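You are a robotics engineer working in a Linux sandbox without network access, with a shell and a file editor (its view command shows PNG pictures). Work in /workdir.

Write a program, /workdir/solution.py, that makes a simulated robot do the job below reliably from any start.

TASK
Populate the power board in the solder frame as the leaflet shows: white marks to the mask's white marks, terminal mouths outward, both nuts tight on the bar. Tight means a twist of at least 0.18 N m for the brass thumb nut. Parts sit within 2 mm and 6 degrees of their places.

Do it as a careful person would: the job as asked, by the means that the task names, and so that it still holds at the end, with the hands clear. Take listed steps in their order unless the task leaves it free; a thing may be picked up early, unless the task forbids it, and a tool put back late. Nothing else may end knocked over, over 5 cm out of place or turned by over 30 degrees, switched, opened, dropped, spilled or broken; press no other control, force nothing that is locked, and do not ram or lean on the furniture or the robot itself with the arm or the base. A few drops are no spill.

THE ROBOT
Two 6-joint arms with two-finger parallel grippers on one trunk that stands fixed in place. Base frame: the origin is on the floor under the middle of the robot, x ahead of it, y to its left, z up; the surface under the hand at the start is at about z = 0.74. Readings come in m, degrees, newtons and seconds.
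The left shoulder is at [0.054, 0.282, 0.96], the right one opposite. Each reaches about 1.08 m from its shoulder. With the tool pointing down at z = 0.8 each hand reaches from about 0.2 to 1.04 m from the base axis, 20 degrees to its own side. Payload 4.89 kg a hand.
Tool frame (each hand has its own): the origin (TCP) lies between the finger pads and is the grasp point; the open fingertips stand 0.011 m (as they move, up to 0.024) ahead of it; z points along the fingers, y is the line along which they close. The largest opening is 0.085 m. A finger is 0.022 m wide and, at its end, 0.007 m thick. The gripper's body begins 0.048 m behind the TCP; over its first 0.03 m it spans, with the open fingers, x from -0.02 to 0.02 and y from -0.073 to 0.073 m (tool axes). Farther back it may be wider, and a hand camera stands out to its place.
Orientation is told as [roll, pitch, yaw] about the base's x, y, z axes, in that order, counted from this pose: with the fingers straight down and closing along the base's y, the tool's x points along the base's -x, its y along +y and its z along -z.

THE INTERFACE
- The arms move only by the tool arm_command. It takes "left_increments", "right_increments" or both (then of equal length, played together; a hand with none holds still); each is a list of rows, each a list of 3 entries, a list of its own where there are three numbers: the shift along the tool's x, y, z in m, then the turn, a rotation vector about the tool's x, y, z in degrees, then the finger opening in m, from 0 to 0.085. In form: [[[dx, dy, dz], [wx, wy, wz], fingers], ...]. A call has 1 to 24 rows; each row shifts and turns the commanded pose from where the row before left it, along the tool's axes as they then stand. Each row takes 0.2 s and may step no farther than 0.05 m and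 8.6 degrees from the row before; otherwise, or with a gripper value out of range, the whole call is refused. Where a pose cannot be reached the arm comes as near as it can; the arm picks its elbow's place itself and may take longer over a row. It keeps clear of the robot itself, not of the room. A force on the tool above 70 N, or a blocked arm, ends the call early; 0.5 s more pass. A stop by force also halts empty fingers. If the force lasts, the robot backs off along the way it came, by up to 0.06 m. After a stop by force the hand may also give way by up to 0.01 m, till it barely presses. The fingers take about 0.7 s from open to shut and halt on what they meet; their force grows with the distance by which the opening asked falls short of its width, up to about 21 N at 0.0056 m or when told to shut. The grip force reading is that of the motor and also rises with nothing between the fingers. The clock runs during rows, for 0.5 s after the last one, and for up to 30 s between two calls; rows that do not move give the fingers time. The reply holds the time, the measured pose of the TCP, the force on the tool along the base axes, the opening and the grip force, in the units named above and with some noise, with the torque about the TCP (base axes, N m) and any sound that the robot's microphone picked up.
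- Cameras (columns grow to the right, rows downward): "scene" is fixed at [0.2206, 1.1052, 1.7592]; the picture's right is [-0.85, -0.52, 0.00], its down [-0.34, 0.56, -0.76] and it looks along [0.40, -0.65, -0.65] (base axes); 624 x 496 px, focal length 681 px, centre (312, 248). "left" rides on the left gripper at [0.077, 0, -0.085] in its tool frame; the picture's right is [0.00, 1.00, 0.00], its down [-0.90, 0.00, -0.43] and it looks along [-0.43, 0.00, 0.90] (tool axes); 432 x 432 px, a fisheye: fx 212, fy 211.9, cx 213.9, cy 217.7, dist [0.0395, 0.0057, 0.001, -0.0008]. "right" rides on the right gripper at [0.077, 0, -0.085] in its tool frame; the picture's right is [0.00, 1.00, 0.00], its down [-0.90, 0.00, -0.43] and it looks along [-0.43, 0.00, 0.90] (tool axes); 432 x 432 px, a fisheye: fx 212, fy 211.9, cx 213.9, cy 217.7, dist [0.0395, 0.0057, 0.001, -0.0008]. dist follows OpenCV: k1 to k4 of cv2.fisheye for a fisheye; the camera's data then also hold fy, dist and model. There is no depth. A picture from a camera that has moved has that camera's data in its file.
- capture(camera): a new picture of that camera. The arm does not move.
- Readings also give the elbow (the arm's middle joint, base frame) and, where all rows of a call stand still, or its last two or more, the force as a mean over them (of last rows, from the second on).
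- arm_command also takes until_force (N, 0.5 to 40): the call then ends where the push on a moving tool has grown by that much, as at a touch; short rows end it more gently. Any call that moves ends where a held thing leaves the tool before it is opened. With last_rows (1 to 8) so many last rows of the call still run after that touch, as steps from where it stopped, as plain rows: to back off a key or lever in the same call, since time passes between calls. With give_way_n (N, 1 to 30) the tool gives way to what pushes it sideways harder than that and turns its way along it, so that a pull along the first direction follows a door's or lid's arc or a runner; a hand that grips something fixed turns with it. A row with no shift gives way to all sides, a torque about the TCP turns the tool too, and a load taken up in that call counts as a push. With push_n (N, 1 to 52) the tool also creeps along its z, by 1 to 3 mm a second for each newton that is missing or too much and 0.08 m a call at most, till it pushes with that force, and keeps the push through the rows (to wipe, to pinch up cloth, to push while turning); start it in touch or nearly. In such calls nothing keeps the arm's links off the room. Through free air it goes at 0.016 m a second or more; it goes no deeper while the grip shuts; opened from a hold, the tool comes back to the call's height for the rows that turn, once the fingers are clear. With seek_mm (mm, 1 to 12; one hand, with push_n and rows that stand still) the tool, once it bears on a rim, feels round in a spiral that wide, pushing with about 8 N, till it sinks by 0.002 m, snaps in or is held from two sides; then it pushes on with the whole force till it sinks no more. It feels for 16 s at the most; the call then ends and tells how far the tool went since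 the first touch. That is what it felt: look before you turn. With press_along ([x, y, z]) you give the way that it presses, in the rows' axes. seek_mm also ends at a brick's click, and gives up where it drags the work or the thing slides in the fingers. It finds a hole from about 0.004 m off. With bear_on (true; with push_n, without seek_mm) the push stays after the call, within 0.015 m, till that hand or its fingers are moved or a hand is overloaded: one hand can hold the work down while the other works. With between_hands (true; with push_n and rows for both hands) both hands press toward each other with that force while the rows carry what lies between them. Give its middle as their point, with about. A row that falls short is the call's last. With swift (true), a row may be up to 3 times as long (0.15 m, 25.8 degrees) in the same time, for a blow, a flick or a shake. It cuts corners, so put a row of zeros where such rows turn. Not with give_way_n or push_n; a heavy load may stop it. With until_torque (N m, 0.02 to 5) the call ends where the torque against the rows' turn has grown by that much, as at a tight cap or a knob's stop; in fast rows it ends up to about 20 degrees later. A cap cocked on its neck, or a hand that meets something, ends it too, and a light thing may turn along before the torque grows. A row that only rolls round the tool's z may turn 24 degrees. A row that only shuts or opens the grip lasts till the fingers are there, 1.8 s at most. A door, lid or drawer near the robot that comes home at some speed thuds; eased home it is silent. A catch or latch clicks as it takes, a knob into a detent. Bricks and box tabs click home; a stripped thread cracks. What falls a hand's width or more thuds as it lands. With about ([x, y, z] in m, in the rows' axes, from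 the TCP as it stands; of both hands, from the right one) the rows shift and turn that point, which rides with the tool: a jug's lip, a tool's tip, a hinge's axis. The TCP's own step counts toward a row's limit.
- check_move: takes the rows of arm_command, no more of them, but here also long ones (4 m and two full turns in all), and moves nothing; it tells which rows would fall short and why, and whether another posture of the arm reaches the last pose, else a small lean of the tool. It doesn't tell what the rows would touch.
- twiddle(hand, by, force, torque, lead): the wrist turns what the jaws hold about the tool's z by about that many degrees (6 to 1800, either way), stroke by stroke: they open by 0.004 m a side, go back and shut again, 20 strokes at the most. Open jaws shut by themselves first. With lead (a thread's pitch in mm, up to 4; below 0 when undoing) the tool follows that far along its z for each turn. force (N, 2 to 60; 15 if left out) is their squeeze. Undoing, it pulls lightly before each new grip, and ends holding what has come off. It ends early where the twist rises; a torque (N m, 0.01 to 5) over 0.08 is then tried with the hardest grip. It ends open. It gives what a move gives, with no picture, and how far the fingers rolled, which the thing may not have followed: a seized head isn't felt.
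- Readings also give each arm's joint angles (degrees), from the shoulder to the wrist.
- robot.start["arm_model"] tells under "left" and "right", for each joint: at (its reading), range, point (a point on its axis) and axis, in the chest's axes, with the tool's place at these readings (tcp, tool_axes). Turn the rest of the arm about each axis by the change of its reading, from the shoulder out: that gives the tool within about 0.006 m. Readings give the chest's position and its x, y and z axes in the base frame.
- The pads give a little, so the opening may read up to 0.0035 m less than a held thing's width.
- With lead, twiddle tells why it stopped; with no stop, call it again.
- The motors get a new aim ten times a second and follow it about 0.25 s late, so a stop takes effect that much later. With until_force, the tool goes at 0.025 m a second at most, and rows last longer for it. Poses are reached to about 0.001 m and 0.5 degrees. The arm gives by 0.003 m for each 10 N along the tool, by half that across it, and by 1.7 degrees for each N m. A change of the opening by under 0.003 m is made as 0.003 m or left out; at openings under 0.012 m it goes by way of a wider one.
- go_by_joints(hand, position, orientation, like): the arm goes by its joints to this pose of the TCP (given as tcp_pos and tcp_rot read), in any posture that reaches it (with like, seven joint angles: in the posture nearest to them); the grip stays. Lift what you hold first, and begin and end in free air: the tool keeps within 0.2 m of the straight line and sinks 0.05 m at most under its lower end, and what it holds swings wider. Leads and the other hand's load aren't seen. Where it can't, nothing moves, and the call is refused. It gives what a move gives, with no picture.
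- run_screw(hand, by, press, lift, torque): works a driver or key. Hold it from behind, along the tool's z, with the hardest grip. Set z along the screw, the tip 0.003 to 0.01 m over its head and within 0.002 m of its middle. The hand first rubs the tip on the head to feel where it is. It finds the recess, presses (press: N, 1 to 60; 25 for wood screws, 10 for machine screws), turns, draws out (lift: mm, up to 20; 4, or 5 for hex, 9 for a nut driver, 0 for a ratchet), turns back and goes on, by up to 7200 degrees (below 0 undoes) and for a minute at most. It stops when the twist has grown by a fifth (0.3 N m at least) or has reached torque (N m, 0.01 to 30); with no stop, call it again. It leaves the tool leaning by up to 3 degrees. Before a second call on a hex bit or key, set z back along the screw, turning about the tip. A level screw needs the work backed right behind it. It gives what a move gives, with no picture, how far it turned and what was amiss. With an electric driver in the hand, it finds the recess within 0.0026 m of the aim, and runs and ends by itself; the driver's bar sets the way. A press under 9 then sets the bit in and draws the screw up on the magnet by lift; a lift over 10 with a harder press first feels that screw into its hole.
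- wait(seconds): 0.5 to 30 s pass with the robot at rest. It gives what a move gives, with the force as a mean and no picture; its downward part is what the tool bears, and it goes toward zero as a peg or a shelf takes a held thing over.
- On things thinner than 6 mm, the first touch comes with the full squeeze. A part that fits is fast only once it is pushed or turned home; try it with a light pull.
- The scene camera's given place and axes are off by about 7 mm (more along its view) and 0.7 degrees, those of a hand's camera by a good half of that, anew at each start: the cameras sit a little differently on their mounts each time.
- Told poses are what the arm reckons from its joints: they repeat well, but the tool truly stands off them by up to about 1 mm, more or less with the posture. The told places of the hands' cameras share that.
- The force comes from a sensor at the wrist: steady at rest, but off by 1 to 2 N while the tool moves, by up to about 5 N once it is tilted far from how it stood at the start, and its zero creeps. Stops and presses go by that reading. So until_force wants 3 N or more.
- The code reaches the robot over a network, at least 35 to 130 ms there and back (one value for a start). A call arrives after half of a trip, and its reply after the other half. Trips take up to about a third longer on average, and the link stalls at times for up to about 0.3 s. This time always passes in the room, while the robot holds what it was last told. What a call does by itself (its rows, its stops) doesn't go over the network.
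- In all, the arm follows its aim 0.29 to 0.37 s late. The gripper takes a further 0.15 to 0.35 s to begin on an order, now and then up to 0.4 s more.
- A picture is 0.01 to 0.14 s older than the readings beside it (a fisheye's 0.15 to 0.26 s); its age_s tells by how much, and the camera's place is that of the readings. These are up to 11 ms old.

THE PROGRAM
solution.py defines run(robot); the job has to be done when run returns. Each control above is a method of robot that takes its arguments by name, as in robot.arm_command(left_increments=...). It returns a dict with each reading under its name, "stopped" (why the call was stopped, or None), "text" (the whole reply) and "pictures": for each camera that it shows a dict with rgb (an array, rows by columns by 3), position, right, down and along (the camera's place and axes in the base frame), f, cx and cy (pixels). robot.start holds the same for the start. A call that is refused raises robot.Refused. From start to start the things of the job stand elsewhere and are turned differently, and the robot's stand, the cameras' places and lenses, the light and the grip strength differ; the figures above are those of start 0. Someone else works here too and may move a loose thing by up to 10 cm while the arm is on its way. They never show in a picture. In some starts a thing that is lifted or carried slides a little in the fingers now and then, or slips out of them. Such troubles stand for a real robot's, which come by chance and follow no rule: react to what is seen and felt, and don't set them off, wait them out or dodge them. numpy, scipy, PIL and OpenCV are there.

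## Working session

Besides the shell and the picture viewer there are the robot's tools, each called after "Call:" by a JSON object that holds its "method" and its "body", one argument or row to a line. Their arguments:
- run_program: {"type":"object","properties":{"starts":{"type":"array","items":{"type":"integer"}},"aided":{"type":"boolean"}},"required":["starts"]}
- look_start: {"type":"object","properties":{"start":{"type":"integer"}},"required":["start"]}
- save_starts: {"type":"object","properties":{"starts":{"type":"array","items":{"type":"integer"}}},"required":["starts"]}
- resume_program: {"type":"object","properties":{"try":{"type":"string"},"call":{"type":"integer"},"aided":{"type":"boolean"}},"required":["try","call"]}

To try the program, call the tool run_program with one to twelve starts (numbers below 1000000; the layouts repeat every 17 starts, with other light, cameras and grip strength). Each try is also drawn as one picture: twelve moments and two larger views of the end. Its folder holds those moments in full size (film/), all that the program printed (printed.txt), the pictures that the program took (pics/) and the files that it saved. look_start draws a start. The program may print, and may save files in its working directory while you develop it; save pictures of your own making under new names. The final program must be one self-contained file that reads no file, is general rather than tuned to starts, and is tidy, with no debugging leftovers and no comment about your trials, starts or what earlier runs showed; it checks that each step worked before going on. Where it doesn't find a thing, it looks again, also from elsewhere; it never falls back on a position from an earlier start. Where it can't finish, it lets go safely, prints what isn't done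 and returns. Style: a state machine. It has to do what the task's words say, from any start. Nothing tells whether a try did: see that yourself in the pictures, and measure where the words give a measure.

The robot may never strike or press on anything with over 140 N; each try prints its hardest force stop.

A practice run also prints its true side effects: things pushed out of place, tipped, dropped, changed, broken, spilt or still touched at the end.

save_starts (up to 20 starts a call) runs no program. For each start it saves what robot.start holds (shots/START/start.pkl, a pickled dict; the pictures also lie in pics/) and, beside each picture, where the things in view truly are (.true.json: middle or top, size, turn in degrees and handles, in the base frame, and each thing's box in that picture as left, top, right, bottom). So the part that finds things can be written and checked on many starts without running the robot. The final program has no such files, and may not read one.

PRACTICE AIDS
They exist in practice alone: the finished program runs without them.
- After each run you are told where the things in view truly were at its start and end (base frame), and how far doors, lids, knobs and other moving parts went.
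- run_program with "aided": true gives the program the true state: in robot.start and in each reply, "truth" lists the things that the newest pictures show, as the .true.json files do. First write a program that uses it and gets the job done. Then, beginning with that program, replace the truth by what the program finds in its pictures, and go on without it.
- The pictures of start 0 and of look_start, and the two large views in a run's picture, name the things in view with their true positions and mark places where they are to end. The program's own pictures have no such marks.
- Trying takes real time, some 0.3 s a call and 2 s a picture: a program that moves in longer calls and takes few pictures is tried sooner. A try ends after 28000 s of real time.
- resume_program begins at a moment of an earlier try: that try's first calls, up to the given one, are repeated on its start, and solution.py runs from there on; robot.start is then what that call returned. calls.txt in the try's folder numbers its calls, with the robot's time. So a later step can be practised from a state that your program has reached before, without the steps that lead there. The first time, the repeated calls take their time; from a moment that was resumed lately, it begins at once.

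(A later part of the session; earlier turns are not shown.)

View /workdir/v/m0.png

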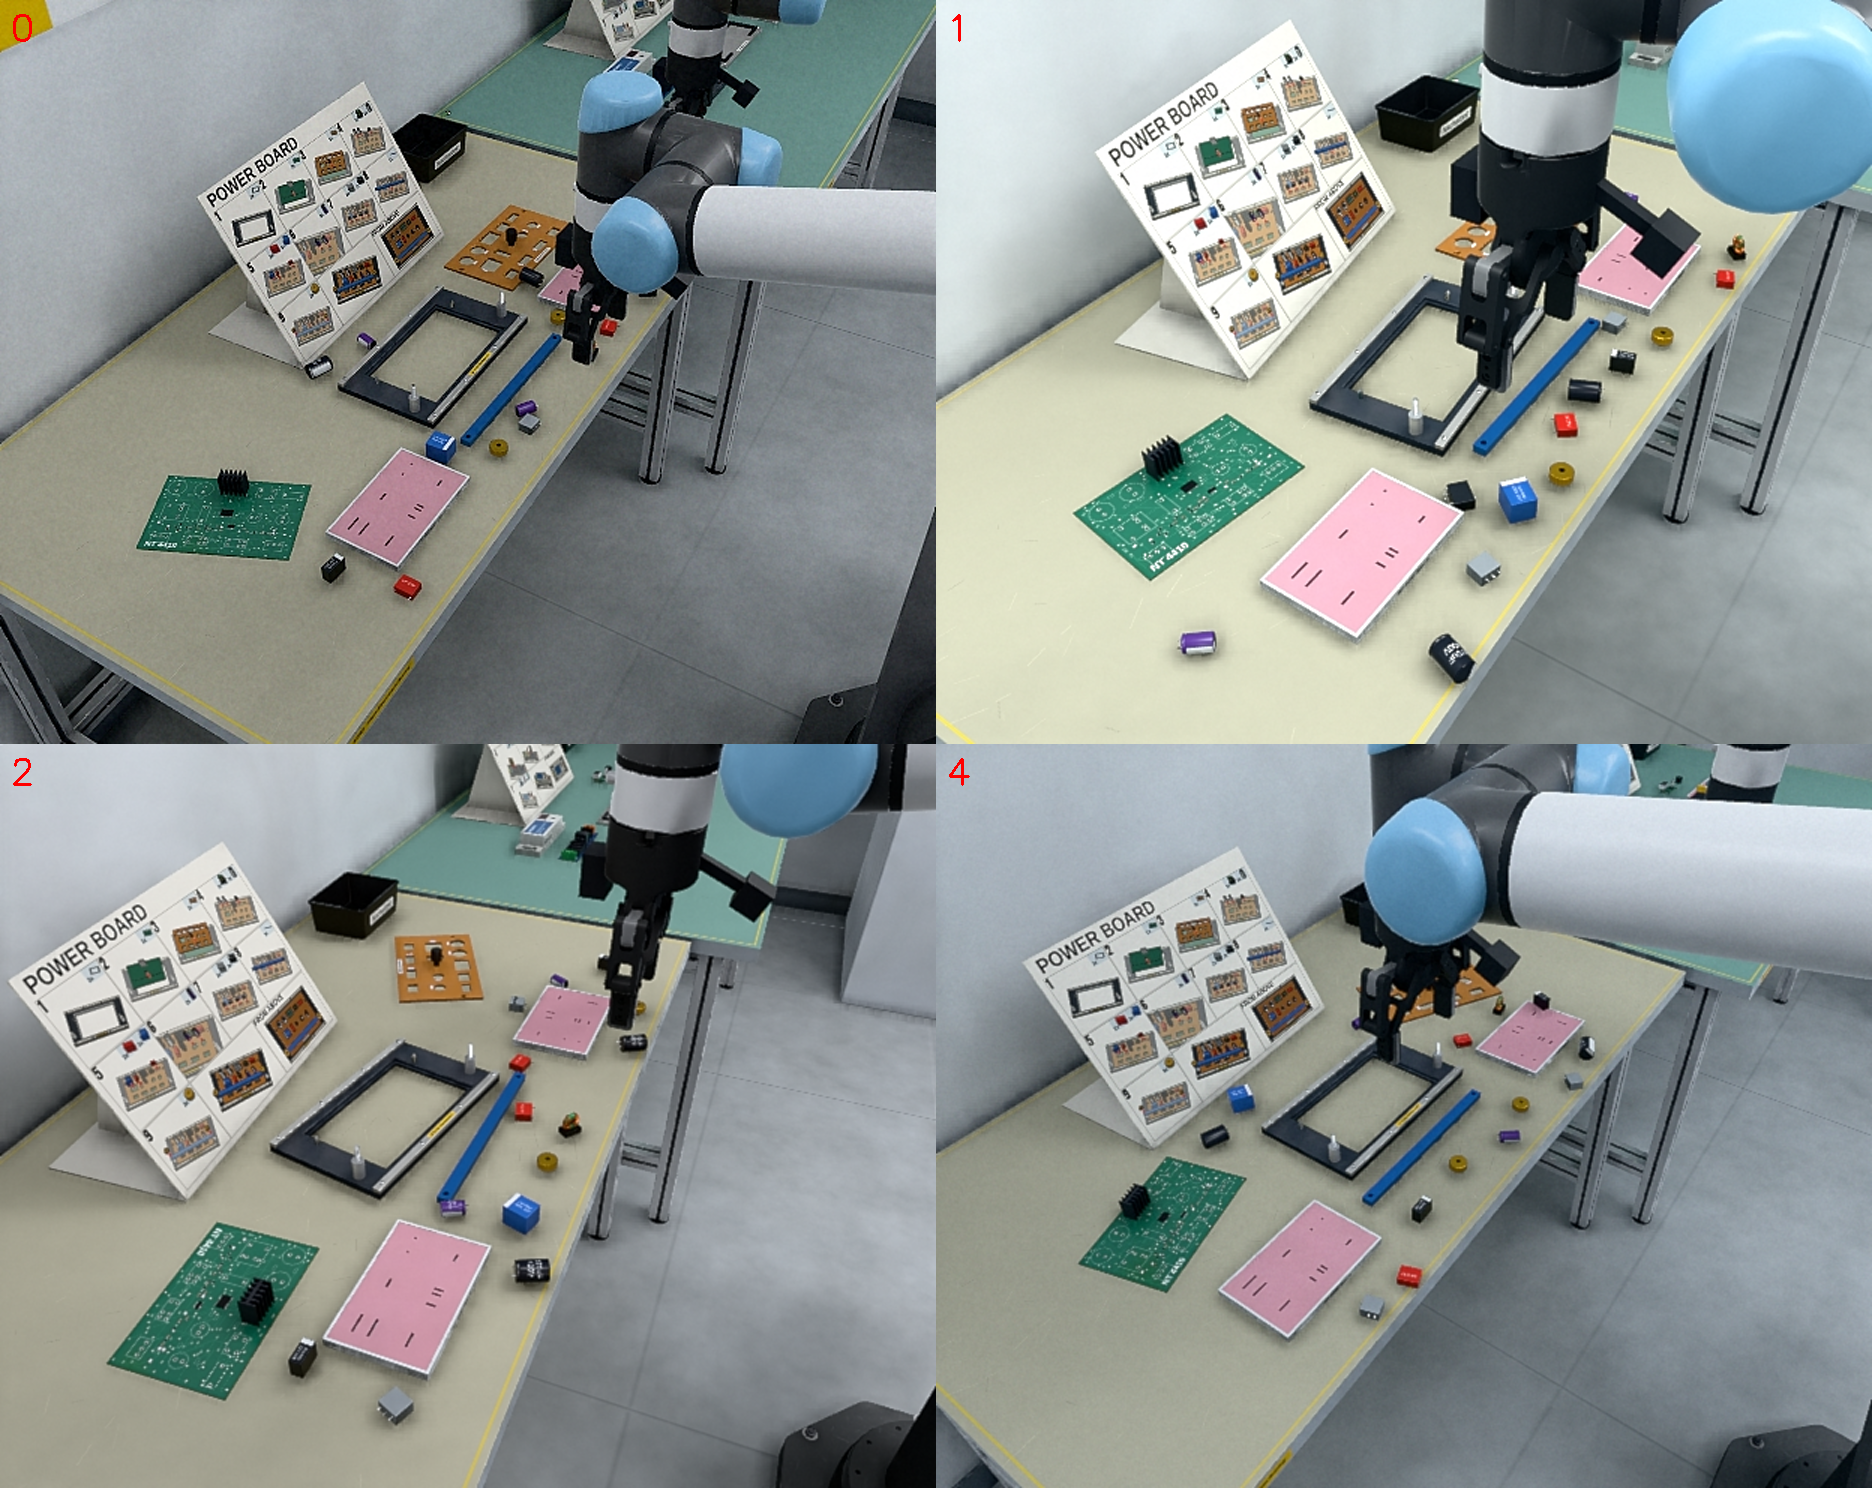

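View /workdir/v/m1.png

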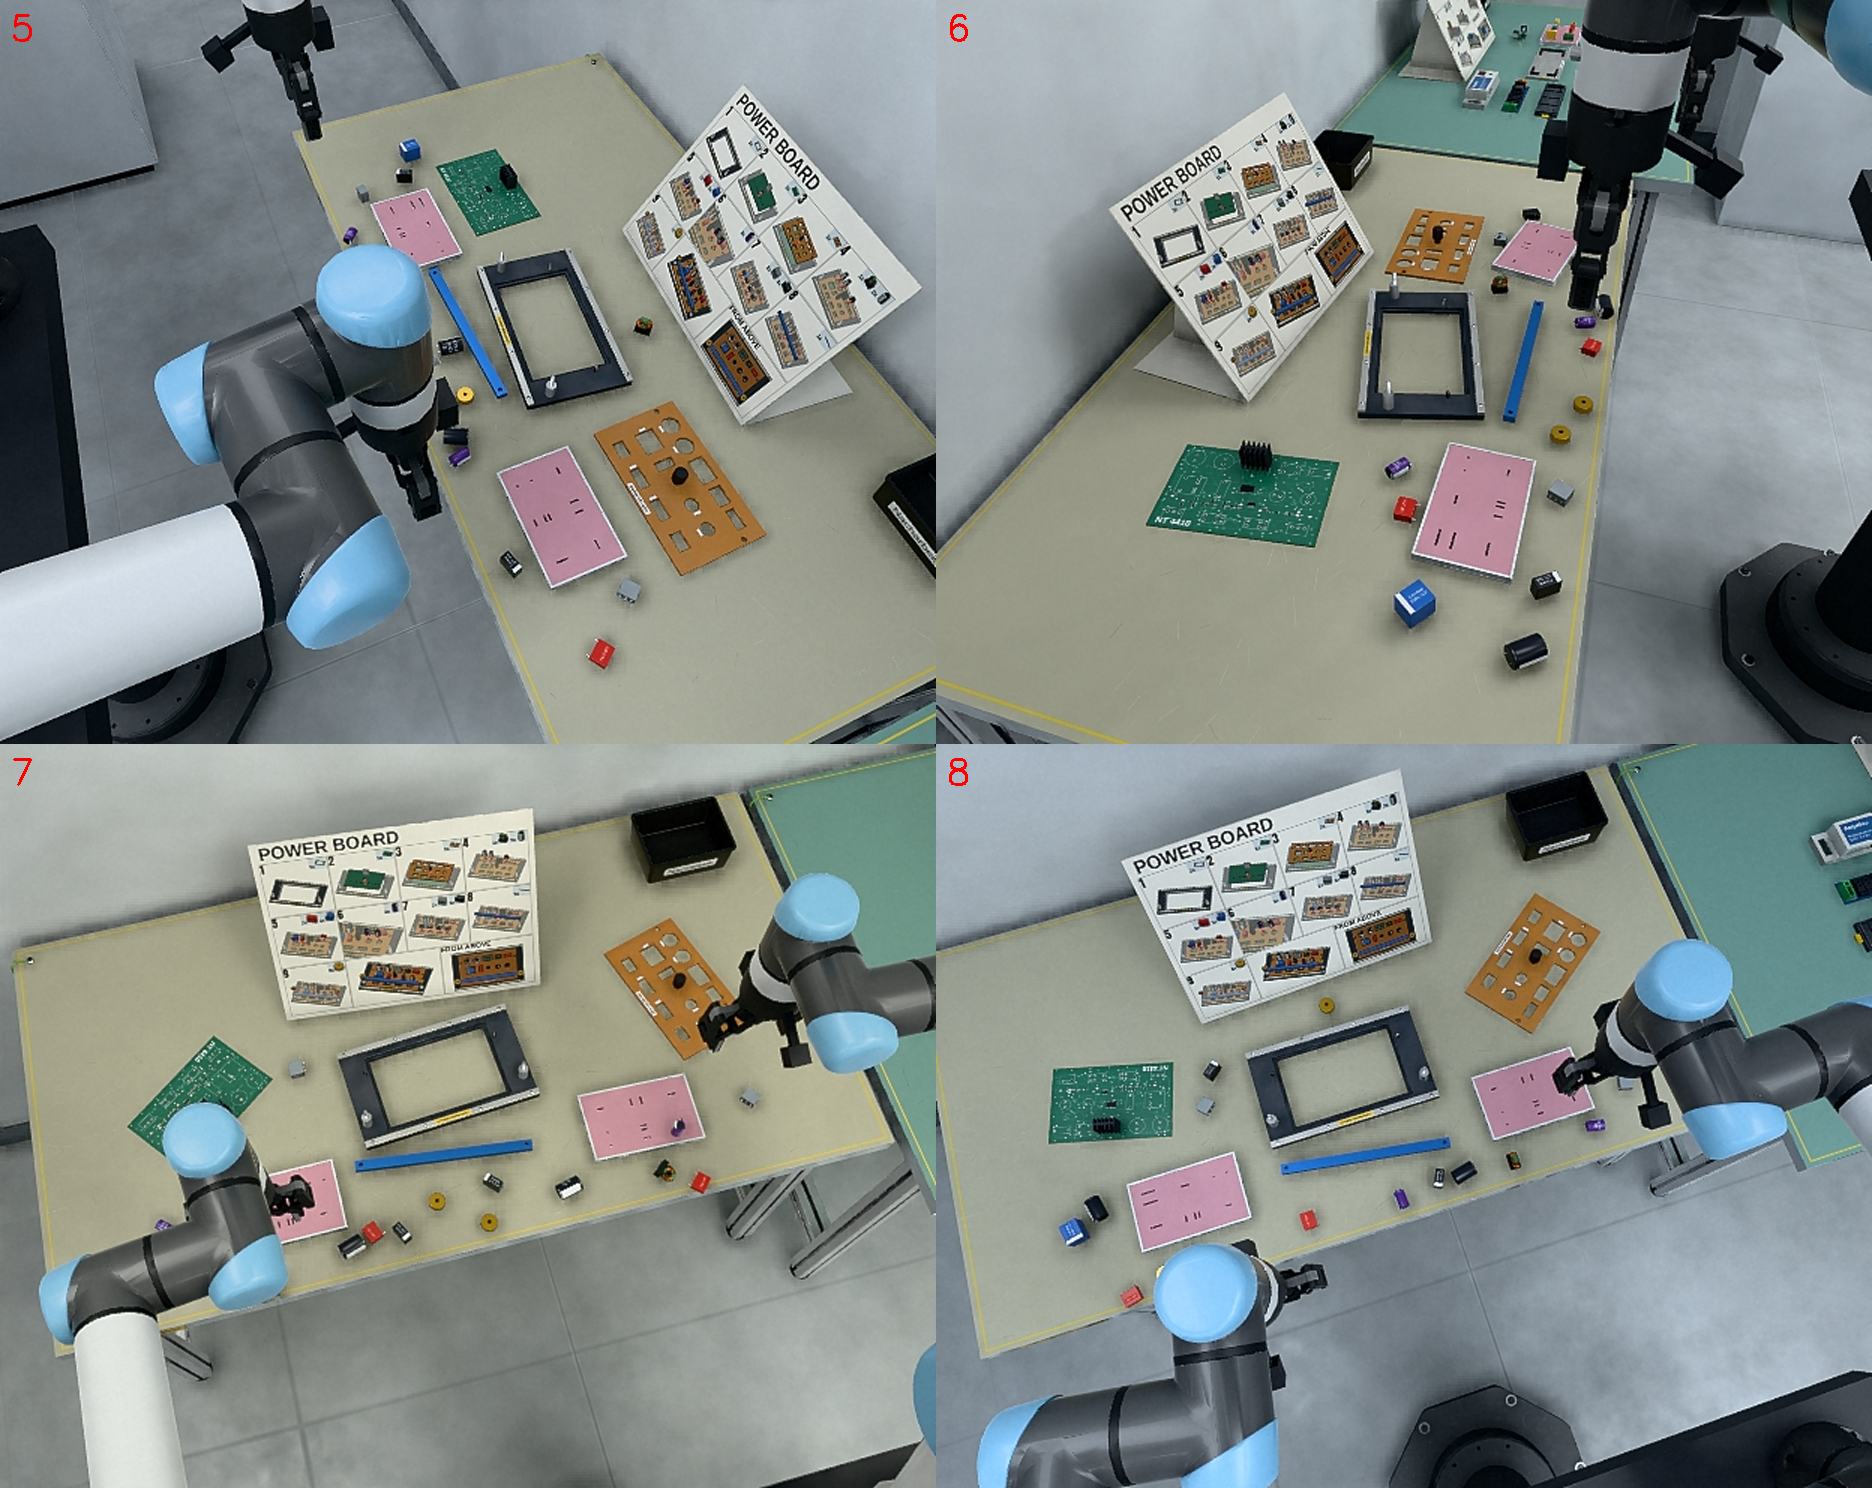

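View /workdir/v/m2.png

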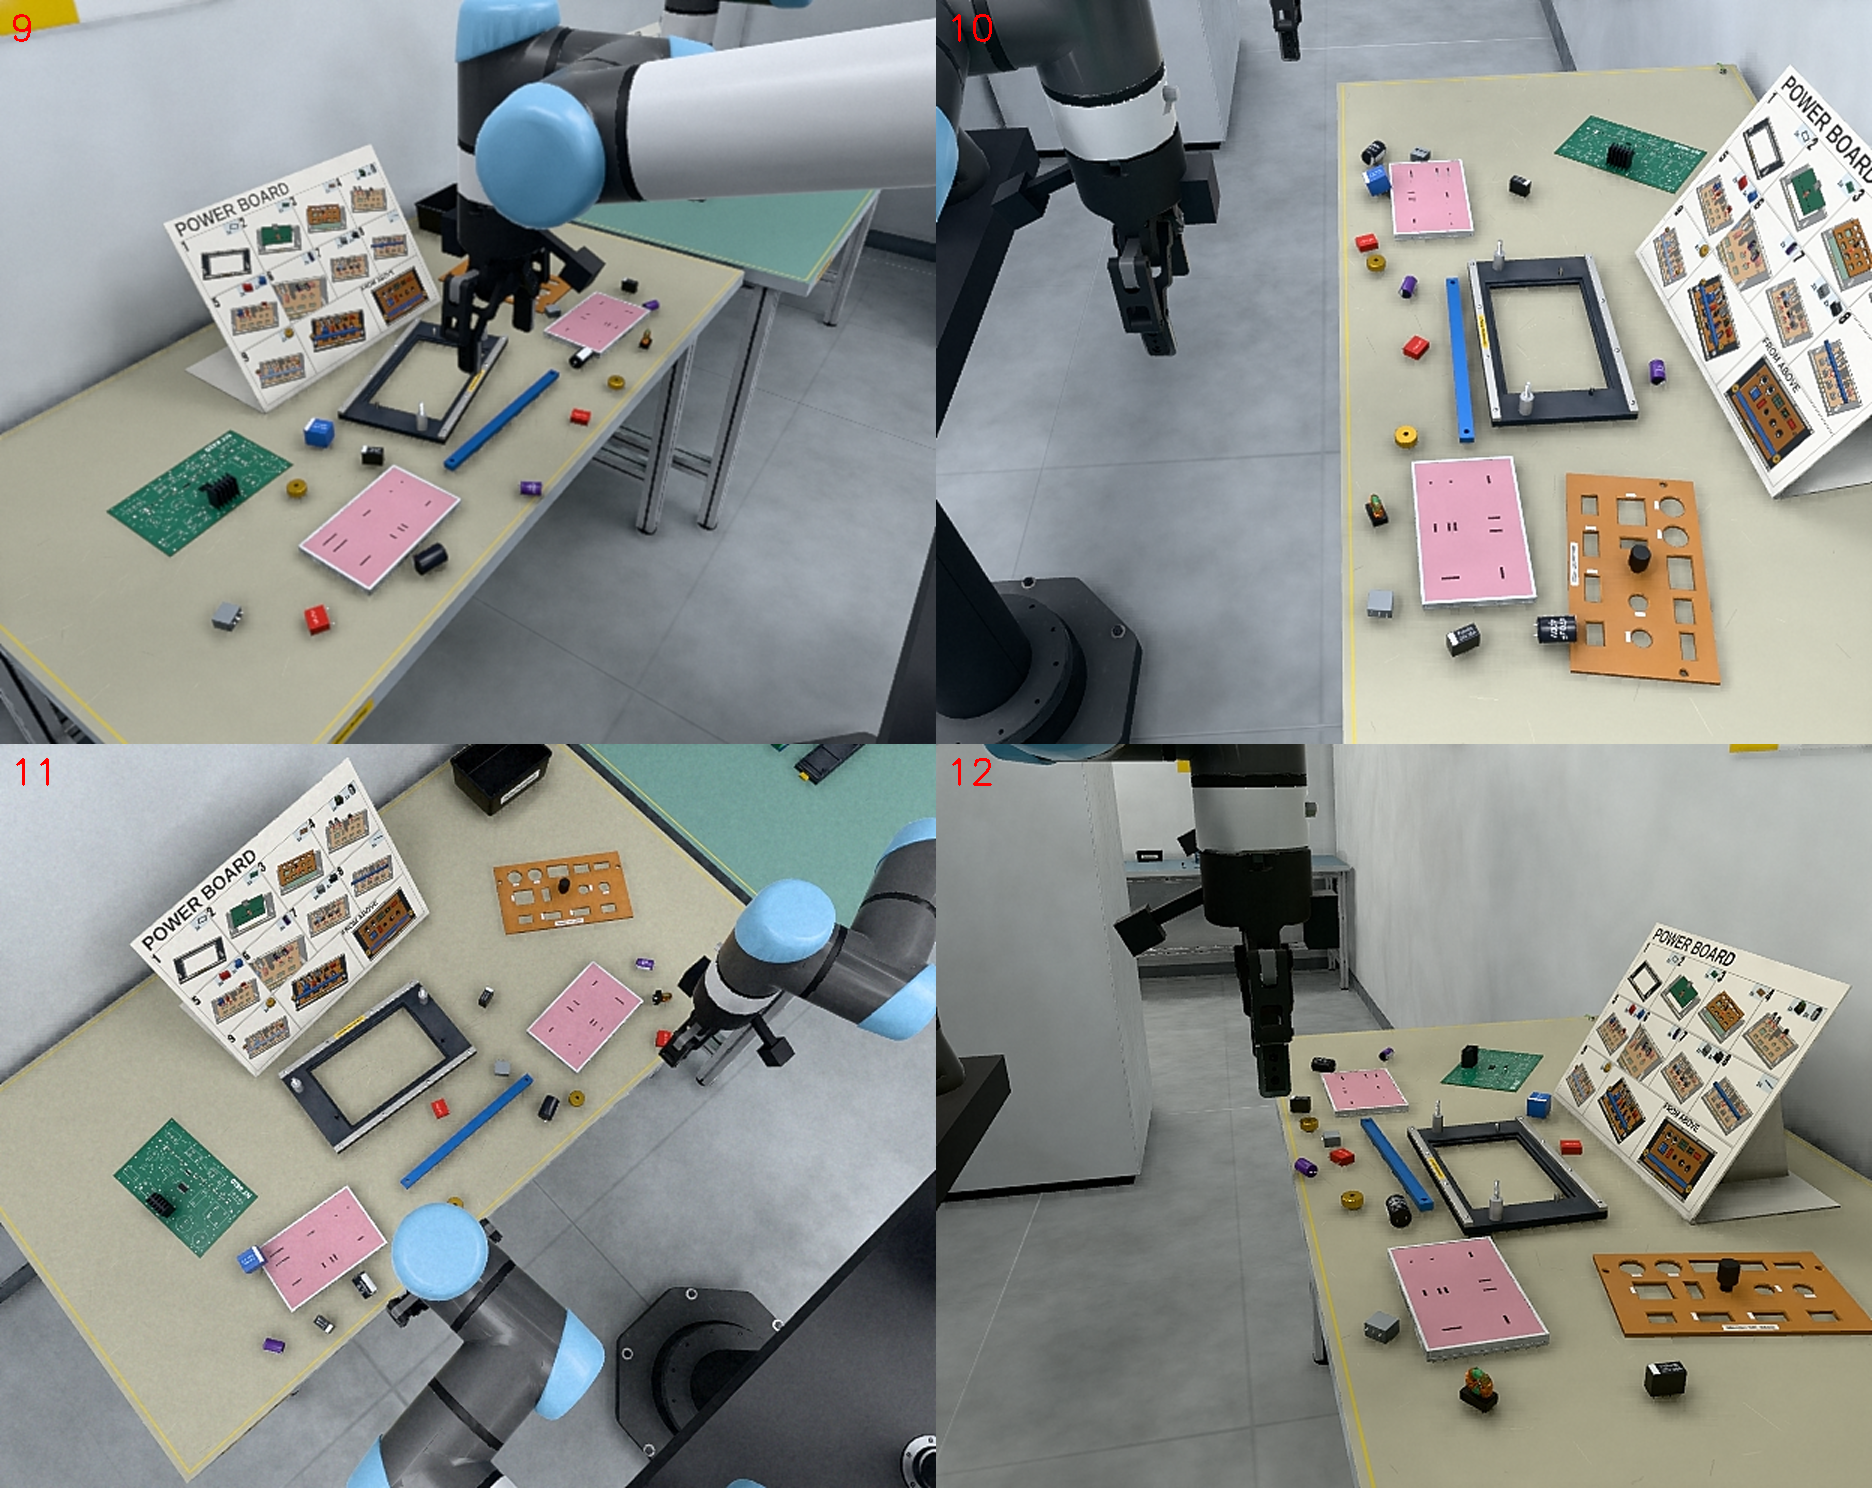

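View /workdir/v/m3.png

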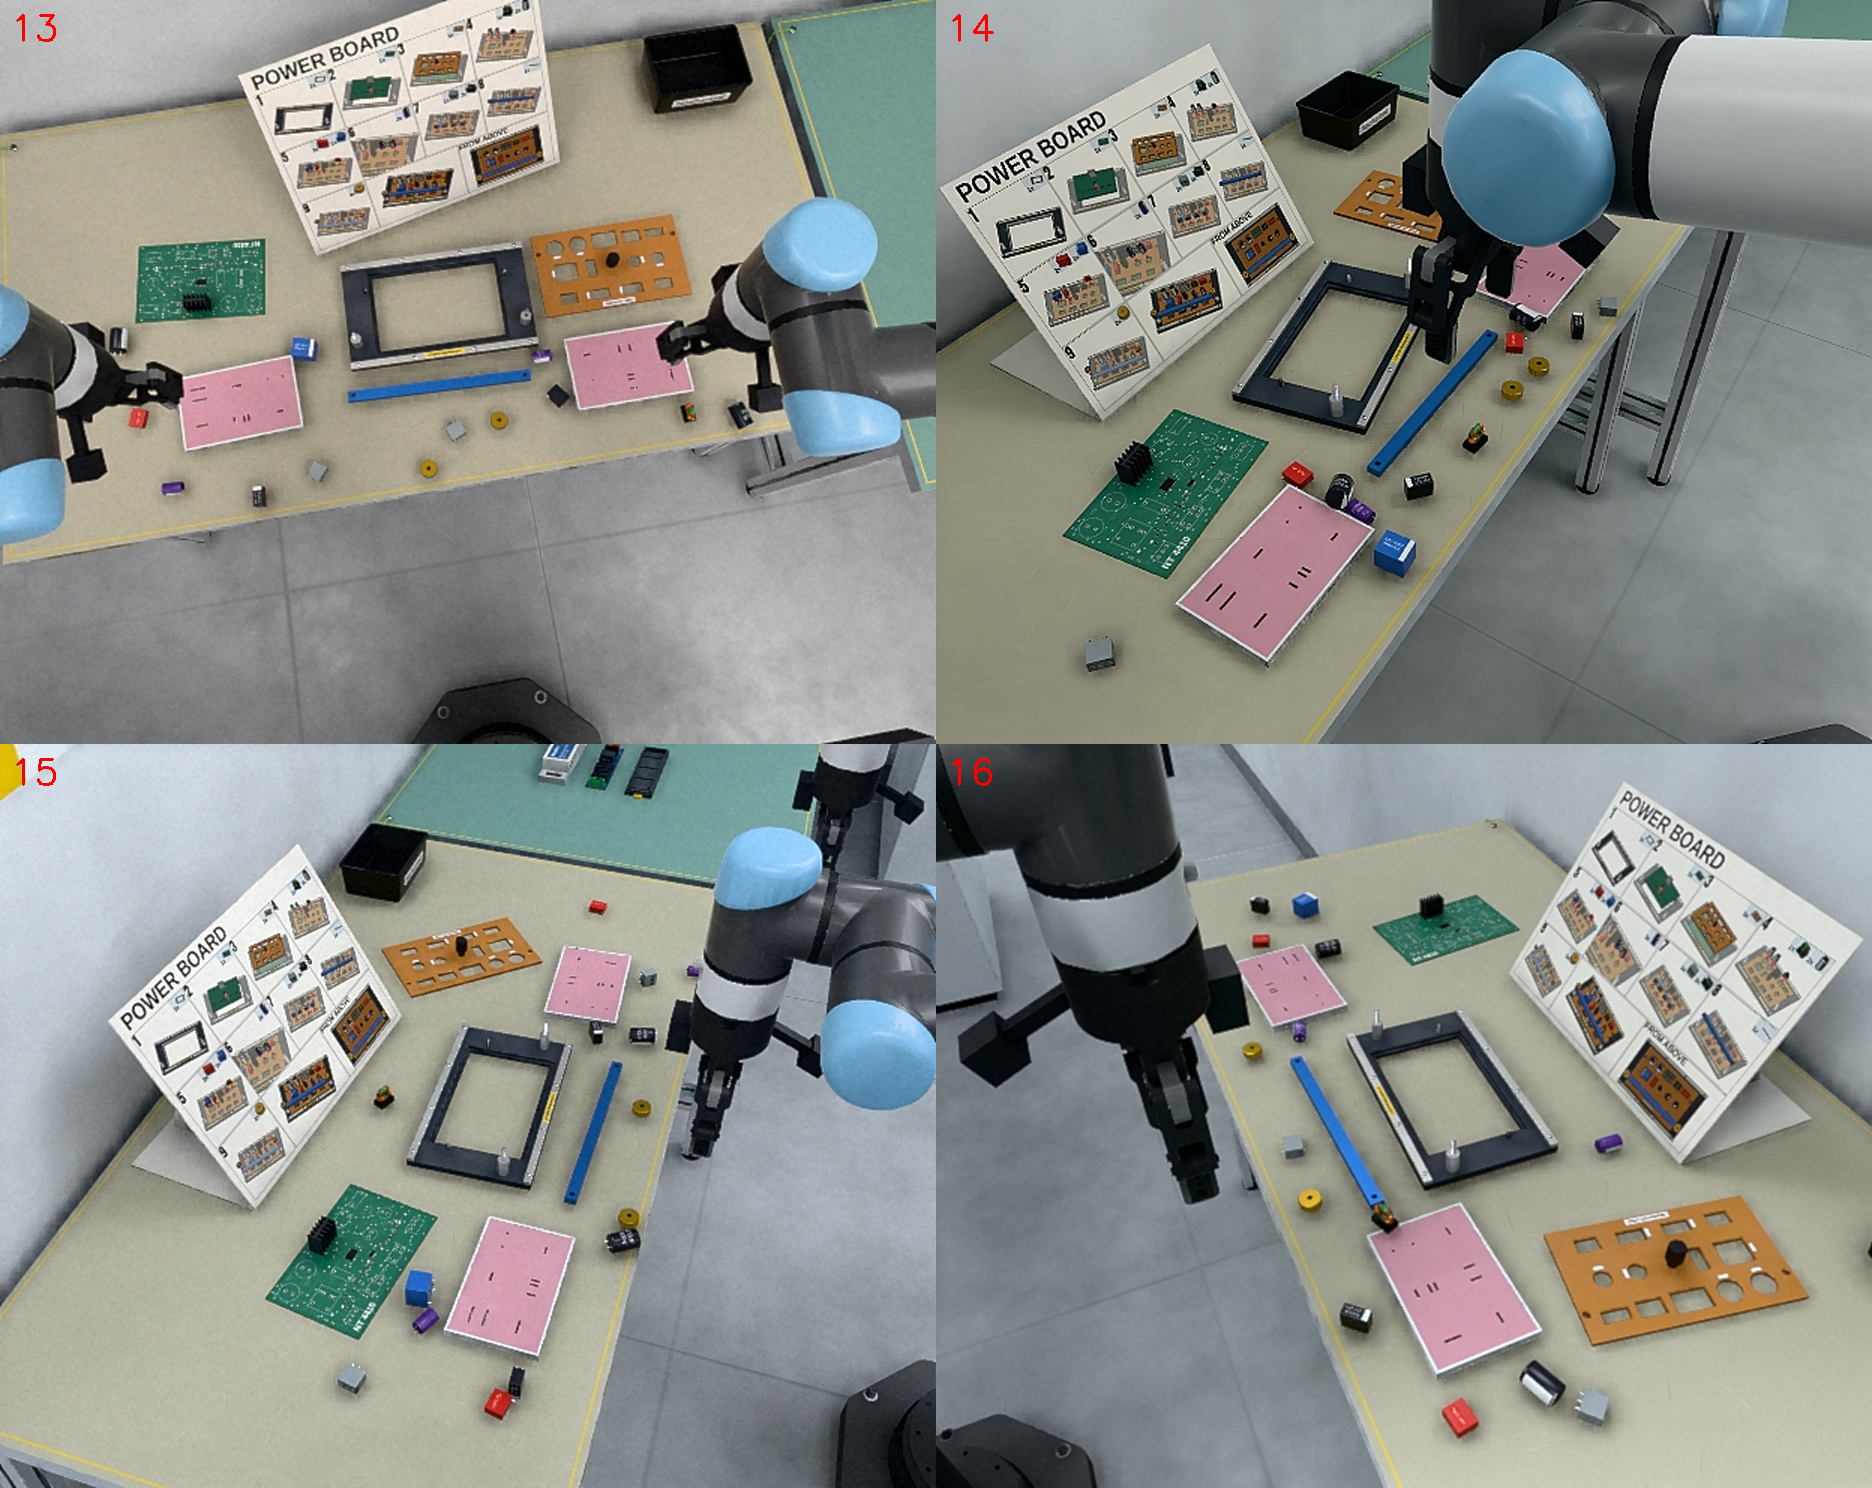

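```bash
cd /workdir; python3 -c "
import json,numpy as np
c=json.load(open('shots/0/pics/000_scene.json'))
def ray(u,v): return np.array(c['along'])+np.array(c['right'])*(u-c['cx'])/c['f']+np.array(c['down'])*(v-c['cy'])/c['f']
p=np.array(c['position'])
def hit(u,v,z=0.74):
    r=ray(u,v); return p+r*(z-p[2])/r[2]
a=hit(200.5,245.5);b=hit(296,157);print(a,b,np.linalg.norm(a-b))
e=(b-a)/np.linalg.norm(b-a)
for uv,q in(((131.5,130.5),a),((242.5,54),b)):
    r=ray(*uv); t=((q-p)@e)/(r@e); print(p+t*r)
print(hit(0,392),hit(227,496),hit(450,196),hit(288,78))
for uv in [(332,299),(372,212),(268,298),(313,318),(266,379),(217,355)]: print(uv,hit(*uv,0.748))
"
```

```text
[1.0630248  0.22184838 0.74      ] [ 1.07433683 -0.20505752  0.74      ] 0.42705574860636103
[1.21185487 0.22579204 0.99970776]
[ 1.2288073  -0.20096441  1.00058916]
[1.11691097 0.74192388 0.74      ] [0.63611759 0.68931669 0.74      ] [ 0.64811314 -0.25728586  0.74      ] [ 1.34531882 -0.58212991  0.74      ]
(332, 299) [0.71337055 0.22084603 0.748     ]
(372, 212) [ 0.78044728 -0.08693272  0.748     ]
(268, 298) [0.82927559 0.2883863  0.748     ]
(313, 318) [0.71887858 0.28810527 0.748     ]
(266, 379) [0.71238775 0.46635716 0.748     ]
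(217, 355) [0.82554386 0.46781127 0.748     ]
```

```bash
mkdir -p /workdir/dev && cd /workdir && cat > dev/lib0.py <<'EOF'
import time, json, pickle
import numpy as np, cv2
from scipy.spatial.transform import Rotation as Rot

R0 = np.diag([-1.0, 1.0, -1.0])
CAM_T = np.array([0.077, 0, -0.085])
CAM_R = np.array([[0, 1, 0], [-0.9027, 0, -0.4302], [-0.4302, 0, 0.9027]]).T

def rpy2R(rpy):
    return Rot.from_euler('xyz', rpy, degrees=True).as_matrix() @ R0
def R2rpy(R):
    return Rot.from_matrix(R @ R0).as_euler('xyz', degrees=True)

class Hand:
    def __init__(s, robot, name):
        s.r, s.n = robot, name
        s.read(robot.start)
        s.g = min(0.085, robot.start[name + '_finger_gap'])
        s.cp, s.cR = s.p.copy(), s.R.copy()
    def read(s, d):
        s.d = d
        s.p = np.array(d[s.n + '_tcp_pos']); s.R = rpy2R(d[s.n + '_tcp_rot'])
        s.f = np.array(d[s.n + '_contact_force']); s.gap = d[s.n + '_finger_gap']
    def rows(s, p, R, g, step=0.045, astep=8.0, p0=None, R0_=None, nmin=1):
        p0 = s.cp if p0 is None else p0; Ra = s.cR if R0_ is None else R0_
        w = Rot.from_matrix(Ra.T @ R).as_rotvec()
        n = int(max(nmin, np.ceil(np.linalg.norm(p - p0) / step), np.ceil(np.degrees(np.linalg.norm(w)) / astep)))
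        out = []
        for i in range(n):
            Ri = Ra @ Rot.from_rotvec(w * i / n).as_matrix()
            out.append([list(map(float, Ri.T @ (p - p0) / n)), list(map(float, np.degrees(w) / n)), float(g)])
        return out
    def go(s, p=None, R=None, g=None, step=0.045, astep=8.0, nmin=1, still=0, **kw):
        p = s.cp if p is None else np.array(p, float); R = s.cR if R is None else R
        s.g = s.g if g is None else g
        rows = s.rows(p, R, s.g, step, astep, nmin=nmin) + [[[0,0,0],[0,0,0],float(s.g)]] * still
        for i in range(0, len(rows), 24):
            d = s.r.arm_command(**{s.n + '_increments': rows[i:i + 24]}, **kw)
            s.read(d)
            if d['stopped']:
                s.cp, s.cR = s.p.copy(), s.R.copy()
                print('STOP', d['stopped'])
                return d
        s.cp, s.cR = p.copy(), R.copy()
        return d
    def look(s, target, dist, yaw=0.0, elev=90.0):
        """camera axis at the target, elev degrees over the level"""
        R = rpy2R([0, 25.48 - (90 - elev), yaw])
        along = R @ CAM_R[:, 2]
        return np.array(target) - along * dist - R @ CAM_T, R
EOF
cat > solution.py <<'EOF'
exec(open('/workdir/dev/lib0.py').read())
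def run(robot):
    L = Hand(robot, 'left'); Rr = Hand(robot, 'right')
    t=time.time()
    d = L.go([0.7, 0.25, 1.0])
    print(time.time()-t, d.keys(), d['pictures'].keys()); print(d['text'])
    Rr.go([0.6,-0.4,1.05])
    for (y,s) in [(0.13,0.2),(0.01,0.2),(-0.11,0.2),(-0.11,0.10),(0.01,0.10),(0.13,0.10),(0.0,0.05),(-0.12,0.05)]:
        tgt = np.array([1.069+0.5*s, y, 0.74+0.866*s])
        p,R = L.look(tgt, 0.155, 0, 30 if s>0.07 else 40)
        d = L.go(p,R)
        t=time.time()
        c = robot.capture(camera='left')
        print(time.time()-t, p.round(4), L.p, R2rpy(R).round(1), R2rpy(L.R).round(1), c['clock'] if 'clock' in c else c.keys())
    print(c['text'])
EOF
```

```text
(no output)
```

Call:
{"method": "run_program", "body": {
  "starts": [0]
}}

```text
start 0: the program ran to its end; ended at 17 s after 18 calls; force stops 0; side effects: none; picture: runs/002_start0/film.png
truly, at the start (base frame, m): solder frame middle [0.895, 0.1, 0.769], turned -90.0 degrees; blue transformer middle [0.774, 0.28, 0.756], turned 3.0 degrees; large black capacitor middle [1.028, 0.22, 0.753], turned -20.0 degrees; large black capacitor middle [0.854, -0.14, 0.755], turned 88.0 degrees; upright copper choke middle [0.686, -0.014, 0.757], turned 98.0 degrees; red film capacitor middle [0.688, -0.09, 0.746], turned 99.0 degrees; red film capacitor middle [0.689, 0.496, 0.746], turned -1.0 degrees; purple capacitor middle [1.006, 0.13, 0.749], turned -106.0 degrees; purple capacitor middle [0.713, 0.142, 0.749], turned 148.0 degrees; black relay middle [0.78, 0.521, 0.753], turned 84.0 degrees; black relay middle [0.673, -0.204, 0.753], turned -149.0 degrees; grey terminal block middle [0.693, 0.169, 0.747], turned 85.0 degrees; grey terminal block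 middle [0.716, -0.344, 0.747], turned 84.0 degrees; bare power board middle [0.962, 0.515, 0.757], turned -155.0 degrees; brown placement mask middle [0.94, -0.222, 0.757], turned -91.0 degrees; blue hold-down bar middle [0.752, 0.111, 0.747], turned -91.0 degrees
truly, at the end (base frame, m): solder frame middle [0.895, 0.1, 0.769], turned -90.0 degrees; blue transformer middle [0.774, 0.28, 0.756], turned 3.0 degrees; large black capacitor middle [1.028, 0.22, 0.753], turned -20.0 degrees; large black capacitor middle [0.854, -0.14, 0.755], turned 88.0 degrees; upright copper choke middle [0.686, -0.014, 0.757], turned 98.0 degrees; red film capacitor middle [0.688, -0.09, 0.746], turned 99.0 degrees; red film capacitor middle [0.689, 0.496, 0.746], turned -1.0 degrees; purple capacitor middle [1.006, 0.13, 0.749], turned -106.0 degrees; purple capacitor middle [0.713, 0.142, 0.749], turned 148.0 degrees; black relay middle [0.78, 0.521, 0.753], turned 84.0 degrees; black relay middle [0.673, -0.204, 0.753], turned -149.0 degrees; grey terminal block middle [0.693, 0.169, 0.747], turned 85.0 degrees; grey terminal block middle [0.716, -0.344, 0.747], turned 84.0 degrees; bare power board middle [0.962, 0.515, 0.757], turned -155.0 degrees; brown placement mask middle [0.94, -0.222, 0.757], turned -91.0 degrees; blue hold-down bar middle [0.752, 0.111, 0.747], turned -91.0 degrees
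ict_keys(['stopped', 'text', 'clock', 'left_tcp_pos', 'left_tcp_rot', 'left_contact_force', 'left_wrist_torque', 'left_finger_gap', 'left_grip_force', 'left_joint angles', 'left_elbow', 'right_tcp_pos', 'right_tcp_rot', 'right_contact_force', 'right_wrist_torque', 'right_finger_gap', 'right_grip_force', 'right_joint angles', 'right_elbow', "left joints allow a turn about the tool's z of", 'chest position', 'chest axes', 'pictures']) dict_keys([])
clock: 1.6
left_tcp_pos: [0.7, 0.2501, 1.0003]
left_tcp_rot: [0.1, 0.1, 0.0]
left_contact_force: [0.0, -0.3, -0.1]
left_wrist_torque: [0.04, 0.02, -0.02]
left_finger_gap: 0.0852
left_grip_force: 0.1
left_joint angles: [3.2, 23.9, 0.0, 81.9, 105.6, 90.1, 3.2]
left_elbow: [0.2309, 0.4031, 1.3491]
right_tcp_pos: [0.6527, -0.22, 1.0173]
right_tcp_rot: [0.0, 0.0, -0.1]
right_contact_force: [0.0, 0.3, -0.4]
right_wrist_torque: [-0.04, 0.0, 0.0]
right_finger_gap: 0.0852
right_grip_force: 0.0
right_joint angles: [6.3, 18.3, 0.0, 87.1, 105.4, 90.0, 6.4]
right_elbow: [0.1919, -0.398, 1.3638]
left joints allow a turn about the tool's z of: [170.0, -170.0]
chest position: [-0.0003, -0.0002, 0.96]
chest axes: [[1.0, -0.0001, 0.0001], [0.0001, 1.0, 0.0001], [-0.0001, -0.0001, 1.0]]
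1.1818211078643799 [1.1464 0.13   0.9643] [1.0196 0.1646 0.9749] [  0.  -34.5   0. ] [ -0.1 -24.9   0.3] dict_keys(['stopped', 'text', 'taken', 'pictures'])
0.8695223331451416 [1.1464 0.01   0.9643] [1.0182 0.1553 0.9737] [  0.  -34.5   0. ] [  0.2 -25.3   0.1] dict_keys(['stopped', 'text', 'taken', 'pictures'])
0.9359250068664551 [ 1.1464 -0.11    0.9643] [1.0165 0.1458 0.9737] [  0.  -34.5   0. ] [ -0.3 -25.5  -0.2] dict_keys(['stopped', 'text', 'taken', 'pictures'])
0.7879033088684082 [ 1.0964 -0.11    0.8777] [0.9535 0.1457 0.8957] [  0.  -34.5   0. ] [ -0.3 -25.7  -0.1] dict_keys(['stopped', 'text', 'taken', 'pictures'])
0.8902735710144043 [1.0964 0.01   0.8777] [0.9535 0.2661 0.8953] [  0.  -34.5   0. ] [ -0.4 -25.6  -0.1] dict_keys(['stopped', 'text', 'taken', 'pictures'])
0.7784023284912109 [1.0964 0.13   0.8777] [0.9537 0.3862 0.8949] [  0.  -34.5   0. ] [ -0.3 -25.6  -0.1] dict_keys(['stopped', 'text', 'taken', 'pictures'])
0.8268160820007324 [1.0806 0.     0.8375] [0.9314 0.2554 0.8582] [  0.  -24.5   0. ] [ -0.1 -15.6  -0.1] dict_keys(['stopped', 'text', 'taken', 'pictures'])
0.869664192199707 [ 1.0806 -0.12    0.8375] [0.931  0.1354 0.8585] [  0.  -24.5   0. ] [ -0.1 -15.5  -0.1] dict_keys(['stopped', 'text', 'taken', 'pictures'])
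taken
```

```bash
cd /workdir; ls -R runs/002_start0 | head -60; cat runs/002_start0/calls.txt | cut -c1-300; cat runs/002_start0/printed.txt | head -5 | cut -c1-200; cat runs/002_start0/pics/*left.json | head -c 900
```

```text
runs/002_start0:
calls.txt
film
film.png
pics
printed.txt
solution.py

runs/002_start0/film:
00_0s.png
01_0s.png
02_6s.png
03_6s.png
04_6s.png
05_6s.png
06_12s.png
07_12s.png
08_12s.png
09_12s.png
10_17s.png
11_17s.png

runs/002_start0/pics:
000_left.json
000_left.png
000_right.json
000_right.png
000_scene.json
000_scene.png
005_left.json
005_left.png
007_left.json
007_left.png
009_left.json
009_left.png
011_left.json
011_left.png
014_left.json
014_left.png
016_left.json
016_left.png
018_left.json
018_left.png
020_left.json
020_left.png
1 1.6 s arm_command
2 3.3 s arm_command
3 6.5 s arm_command
4 6.5 s capture
5 8.3 s arm_command
6 8.4 s capture
7 9.5 s arm_command
8 9.5 s capture
9 10.9 s arm_command
10 11.0 s capture
11 12.2 s arm_command
12 12.3 s capture
13 13.6 s arm_command
14 13.6 s capture
15 15.1 s arm_command
16 15.2 s capture
17 16.6 s arm_command
18 16.7 s capture
0.640265703201294 dict_keys(['stopped', 'text', 'clock', 'left_tcp_pos', 'left_tcp_rot', 'left_contact_force', 'left_wrist_torque', 'left_finger_gap', 'left_grip_force', 'left_joint angles', 'left_elb
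clock: 1.6
left_tcp_pos: [0.7, 0.2501, 1.0003]
left_tcp_rot: [0.1, 0.1, 0.0]
left_contact_force: [0.0, -0.3, -0.1]
{"position": [0.4837, 0.2652, 1.1225], "right": [0.0003, 1.0, 0.0006], "down": [0.9027, -0.0005, 0.4302], "along": [0.4302, 0.0004, -0.9027], "f": 212.0, "cx": 213.9, "cy": 217.7, "fy": 211.9, "dist": [0.0395, 0.0057, 0.001, -0.0008], "model": "fisheye", "age_s": 0.212}{"position": [0.9146, 0.1644, 1.0193], "right": [-0.0038, 1.0, -0.0021], "down": [0.6375, 0.004, 0.7705], "along": [0.7704, 0.0016, -0.6375], "f": 212.0, "cx": 213.9, "cy": 217.7, "fy": 211.9, "dist": [0.0395, 0.0057, 0.001, -0.0008], "model": "fisheye", "age_s": 0.208}{"position": [0.9128, 0.1546, 1.0178], "right": [-0.0035, 1.0, 0.0027], "down": [0.6323, 0.0001, 0.7747], "along": [0.7747, 0.0044, -0.6323], "f": 212.0, "cx": 213.9, "cy": 217.7, "fy": 211.9, "dist": [0.0395, 0.0057, 0.001, -0.0008], "model": "fisheye", "age_s": 0.231}{"position": [0.9108, 0.1464, 1.0173], "right": [0.0047, 1.0, -0.0045], "down": [0.6297, 0
```

View /workdir/runs/002_start0/film.png

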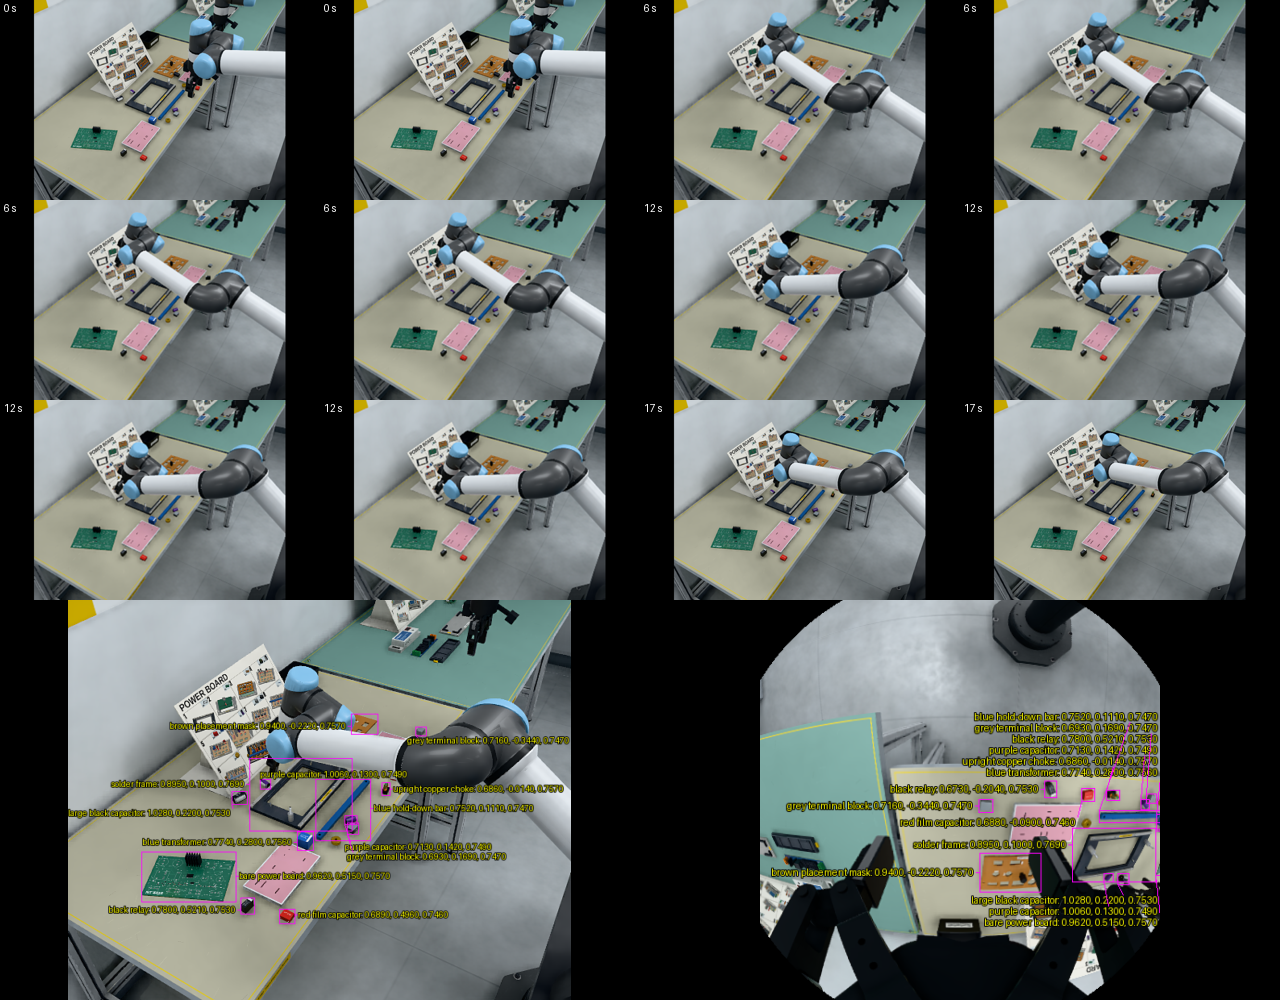

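```bash
cd /workdir; cat > dev/vz.py <<'EOF'
import json, numpy as np, cv2
def load(path):
    c = json.load(open(path[:-4] + '.json'))
    c['rgb'] = cv2.imread(path)[:, :, ::-1].copy()
    for k in ('position','right','down','along'): c[k]=np.array(c[k])
    return c
def project(c, P):
    P = np.asarray(P, float) - c['position']
    x, y, z = P @ c['right'], P @ c['down'], P @ c['along']
    if c.get('model') == 'fisheye':
        r = np.hypot(x, y) + 1e-12; t = np.arctan2(r, z); k = c['dist']
        td = t * (1 + k[0]*t**2 + k[1]*t**4 + k[2]*t**6 + k[3]*t**8)
        return np.stack([c['cx'] + c['f']*td*x/r, c['cy'] + c['fy']*td*y/r], -1)
    return np.stack([c['cx'] + c['f']*x/z, c['cy'] + c['f']*y/z], -1)
def rays(c, uv):
    uv=np.asarray(uv,float)
    if c.get('model') == 'fisheye':
        x=(uv[...,0]-c['cx'])/c['f']; y=(uv[...,1]-c['cy'])/c['fy']; td=np.hypot(x,y)+1e-12; t=td.copy(); k=c['dist']
        for _ in range(8): t=td/(1 + k[0]*t**2 + k[1]*t**4 + k[2]*t**6 + k[3]*t**8)
        v=np.stack([np.sin(t)*x/td,np.sin(t)*y/td,np.cos(t)],-1)
    else:
        v=np.stack([(uv[...,0]-c['cx'])/c['f'],(uv[...,1]-c['cy'])/c['f'],np.ones(uv.shape[:-1])],-1); v/=np.linalg.norm(v,axis=-1,keepdims=True)
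    return v@np.array([c['right'],c['down'],c['along']])
def hit(c,uv,z):
    r=rays(c,uv); return c['position']+r*((z-c['position'][2])/r[...,2])[...,None]
def ortho(c, o, ex, ey, w, h, res):
    """picture of the plane through o; columns along ex, rows along ey, centred"""
    u, v = np.meshgrid((np.arange(w) - (w-1)/2) * res, (np.arange(h) - (h-1)/2) * res)
    uv = project(c, np.array(o) + u[..., None]*np.array(ex) + v[..., None]*np.array(ey)).astype(np.float32)
    return cv2.remap(c['rgb'], uv[..., 0], uv[..., 1], cv2.INTER_CUBIC)
def save(p, im): cv2.imwrite(p, np.ascontiguousarray(im[:, :, ::-1]))
def tile(ims, n):
    h=max(i.shape[0] for i in ims); w=max(i.shape[1] for i in ims)
    ims=[np.pad(i,((0,h-i.shape[0]),(0,w-i.shape[1]),(0,0))) for i in ims]
    while len(ims)%n: ims.append(np.zeros_like(ims[0]))
    return np.vstack([np.hstack(ims[i:i+n]) for i in range(0,len(ims),n)])
EOF
python3 -c "
import sys; sys.path.insert(0,'dev')
from vz import *
ims=[]
for n in ['009','011']:
    c=load(f'runs/002_start0/pics/{n}_left.png')
    ims.append(ortho(c,[1.144,0.01,0.87],[0,-1,0],[-.5,0,-.866],900,640,0.0005))
save('v/a.png',tile(ims,2))
"
```

```text
(no output)
```

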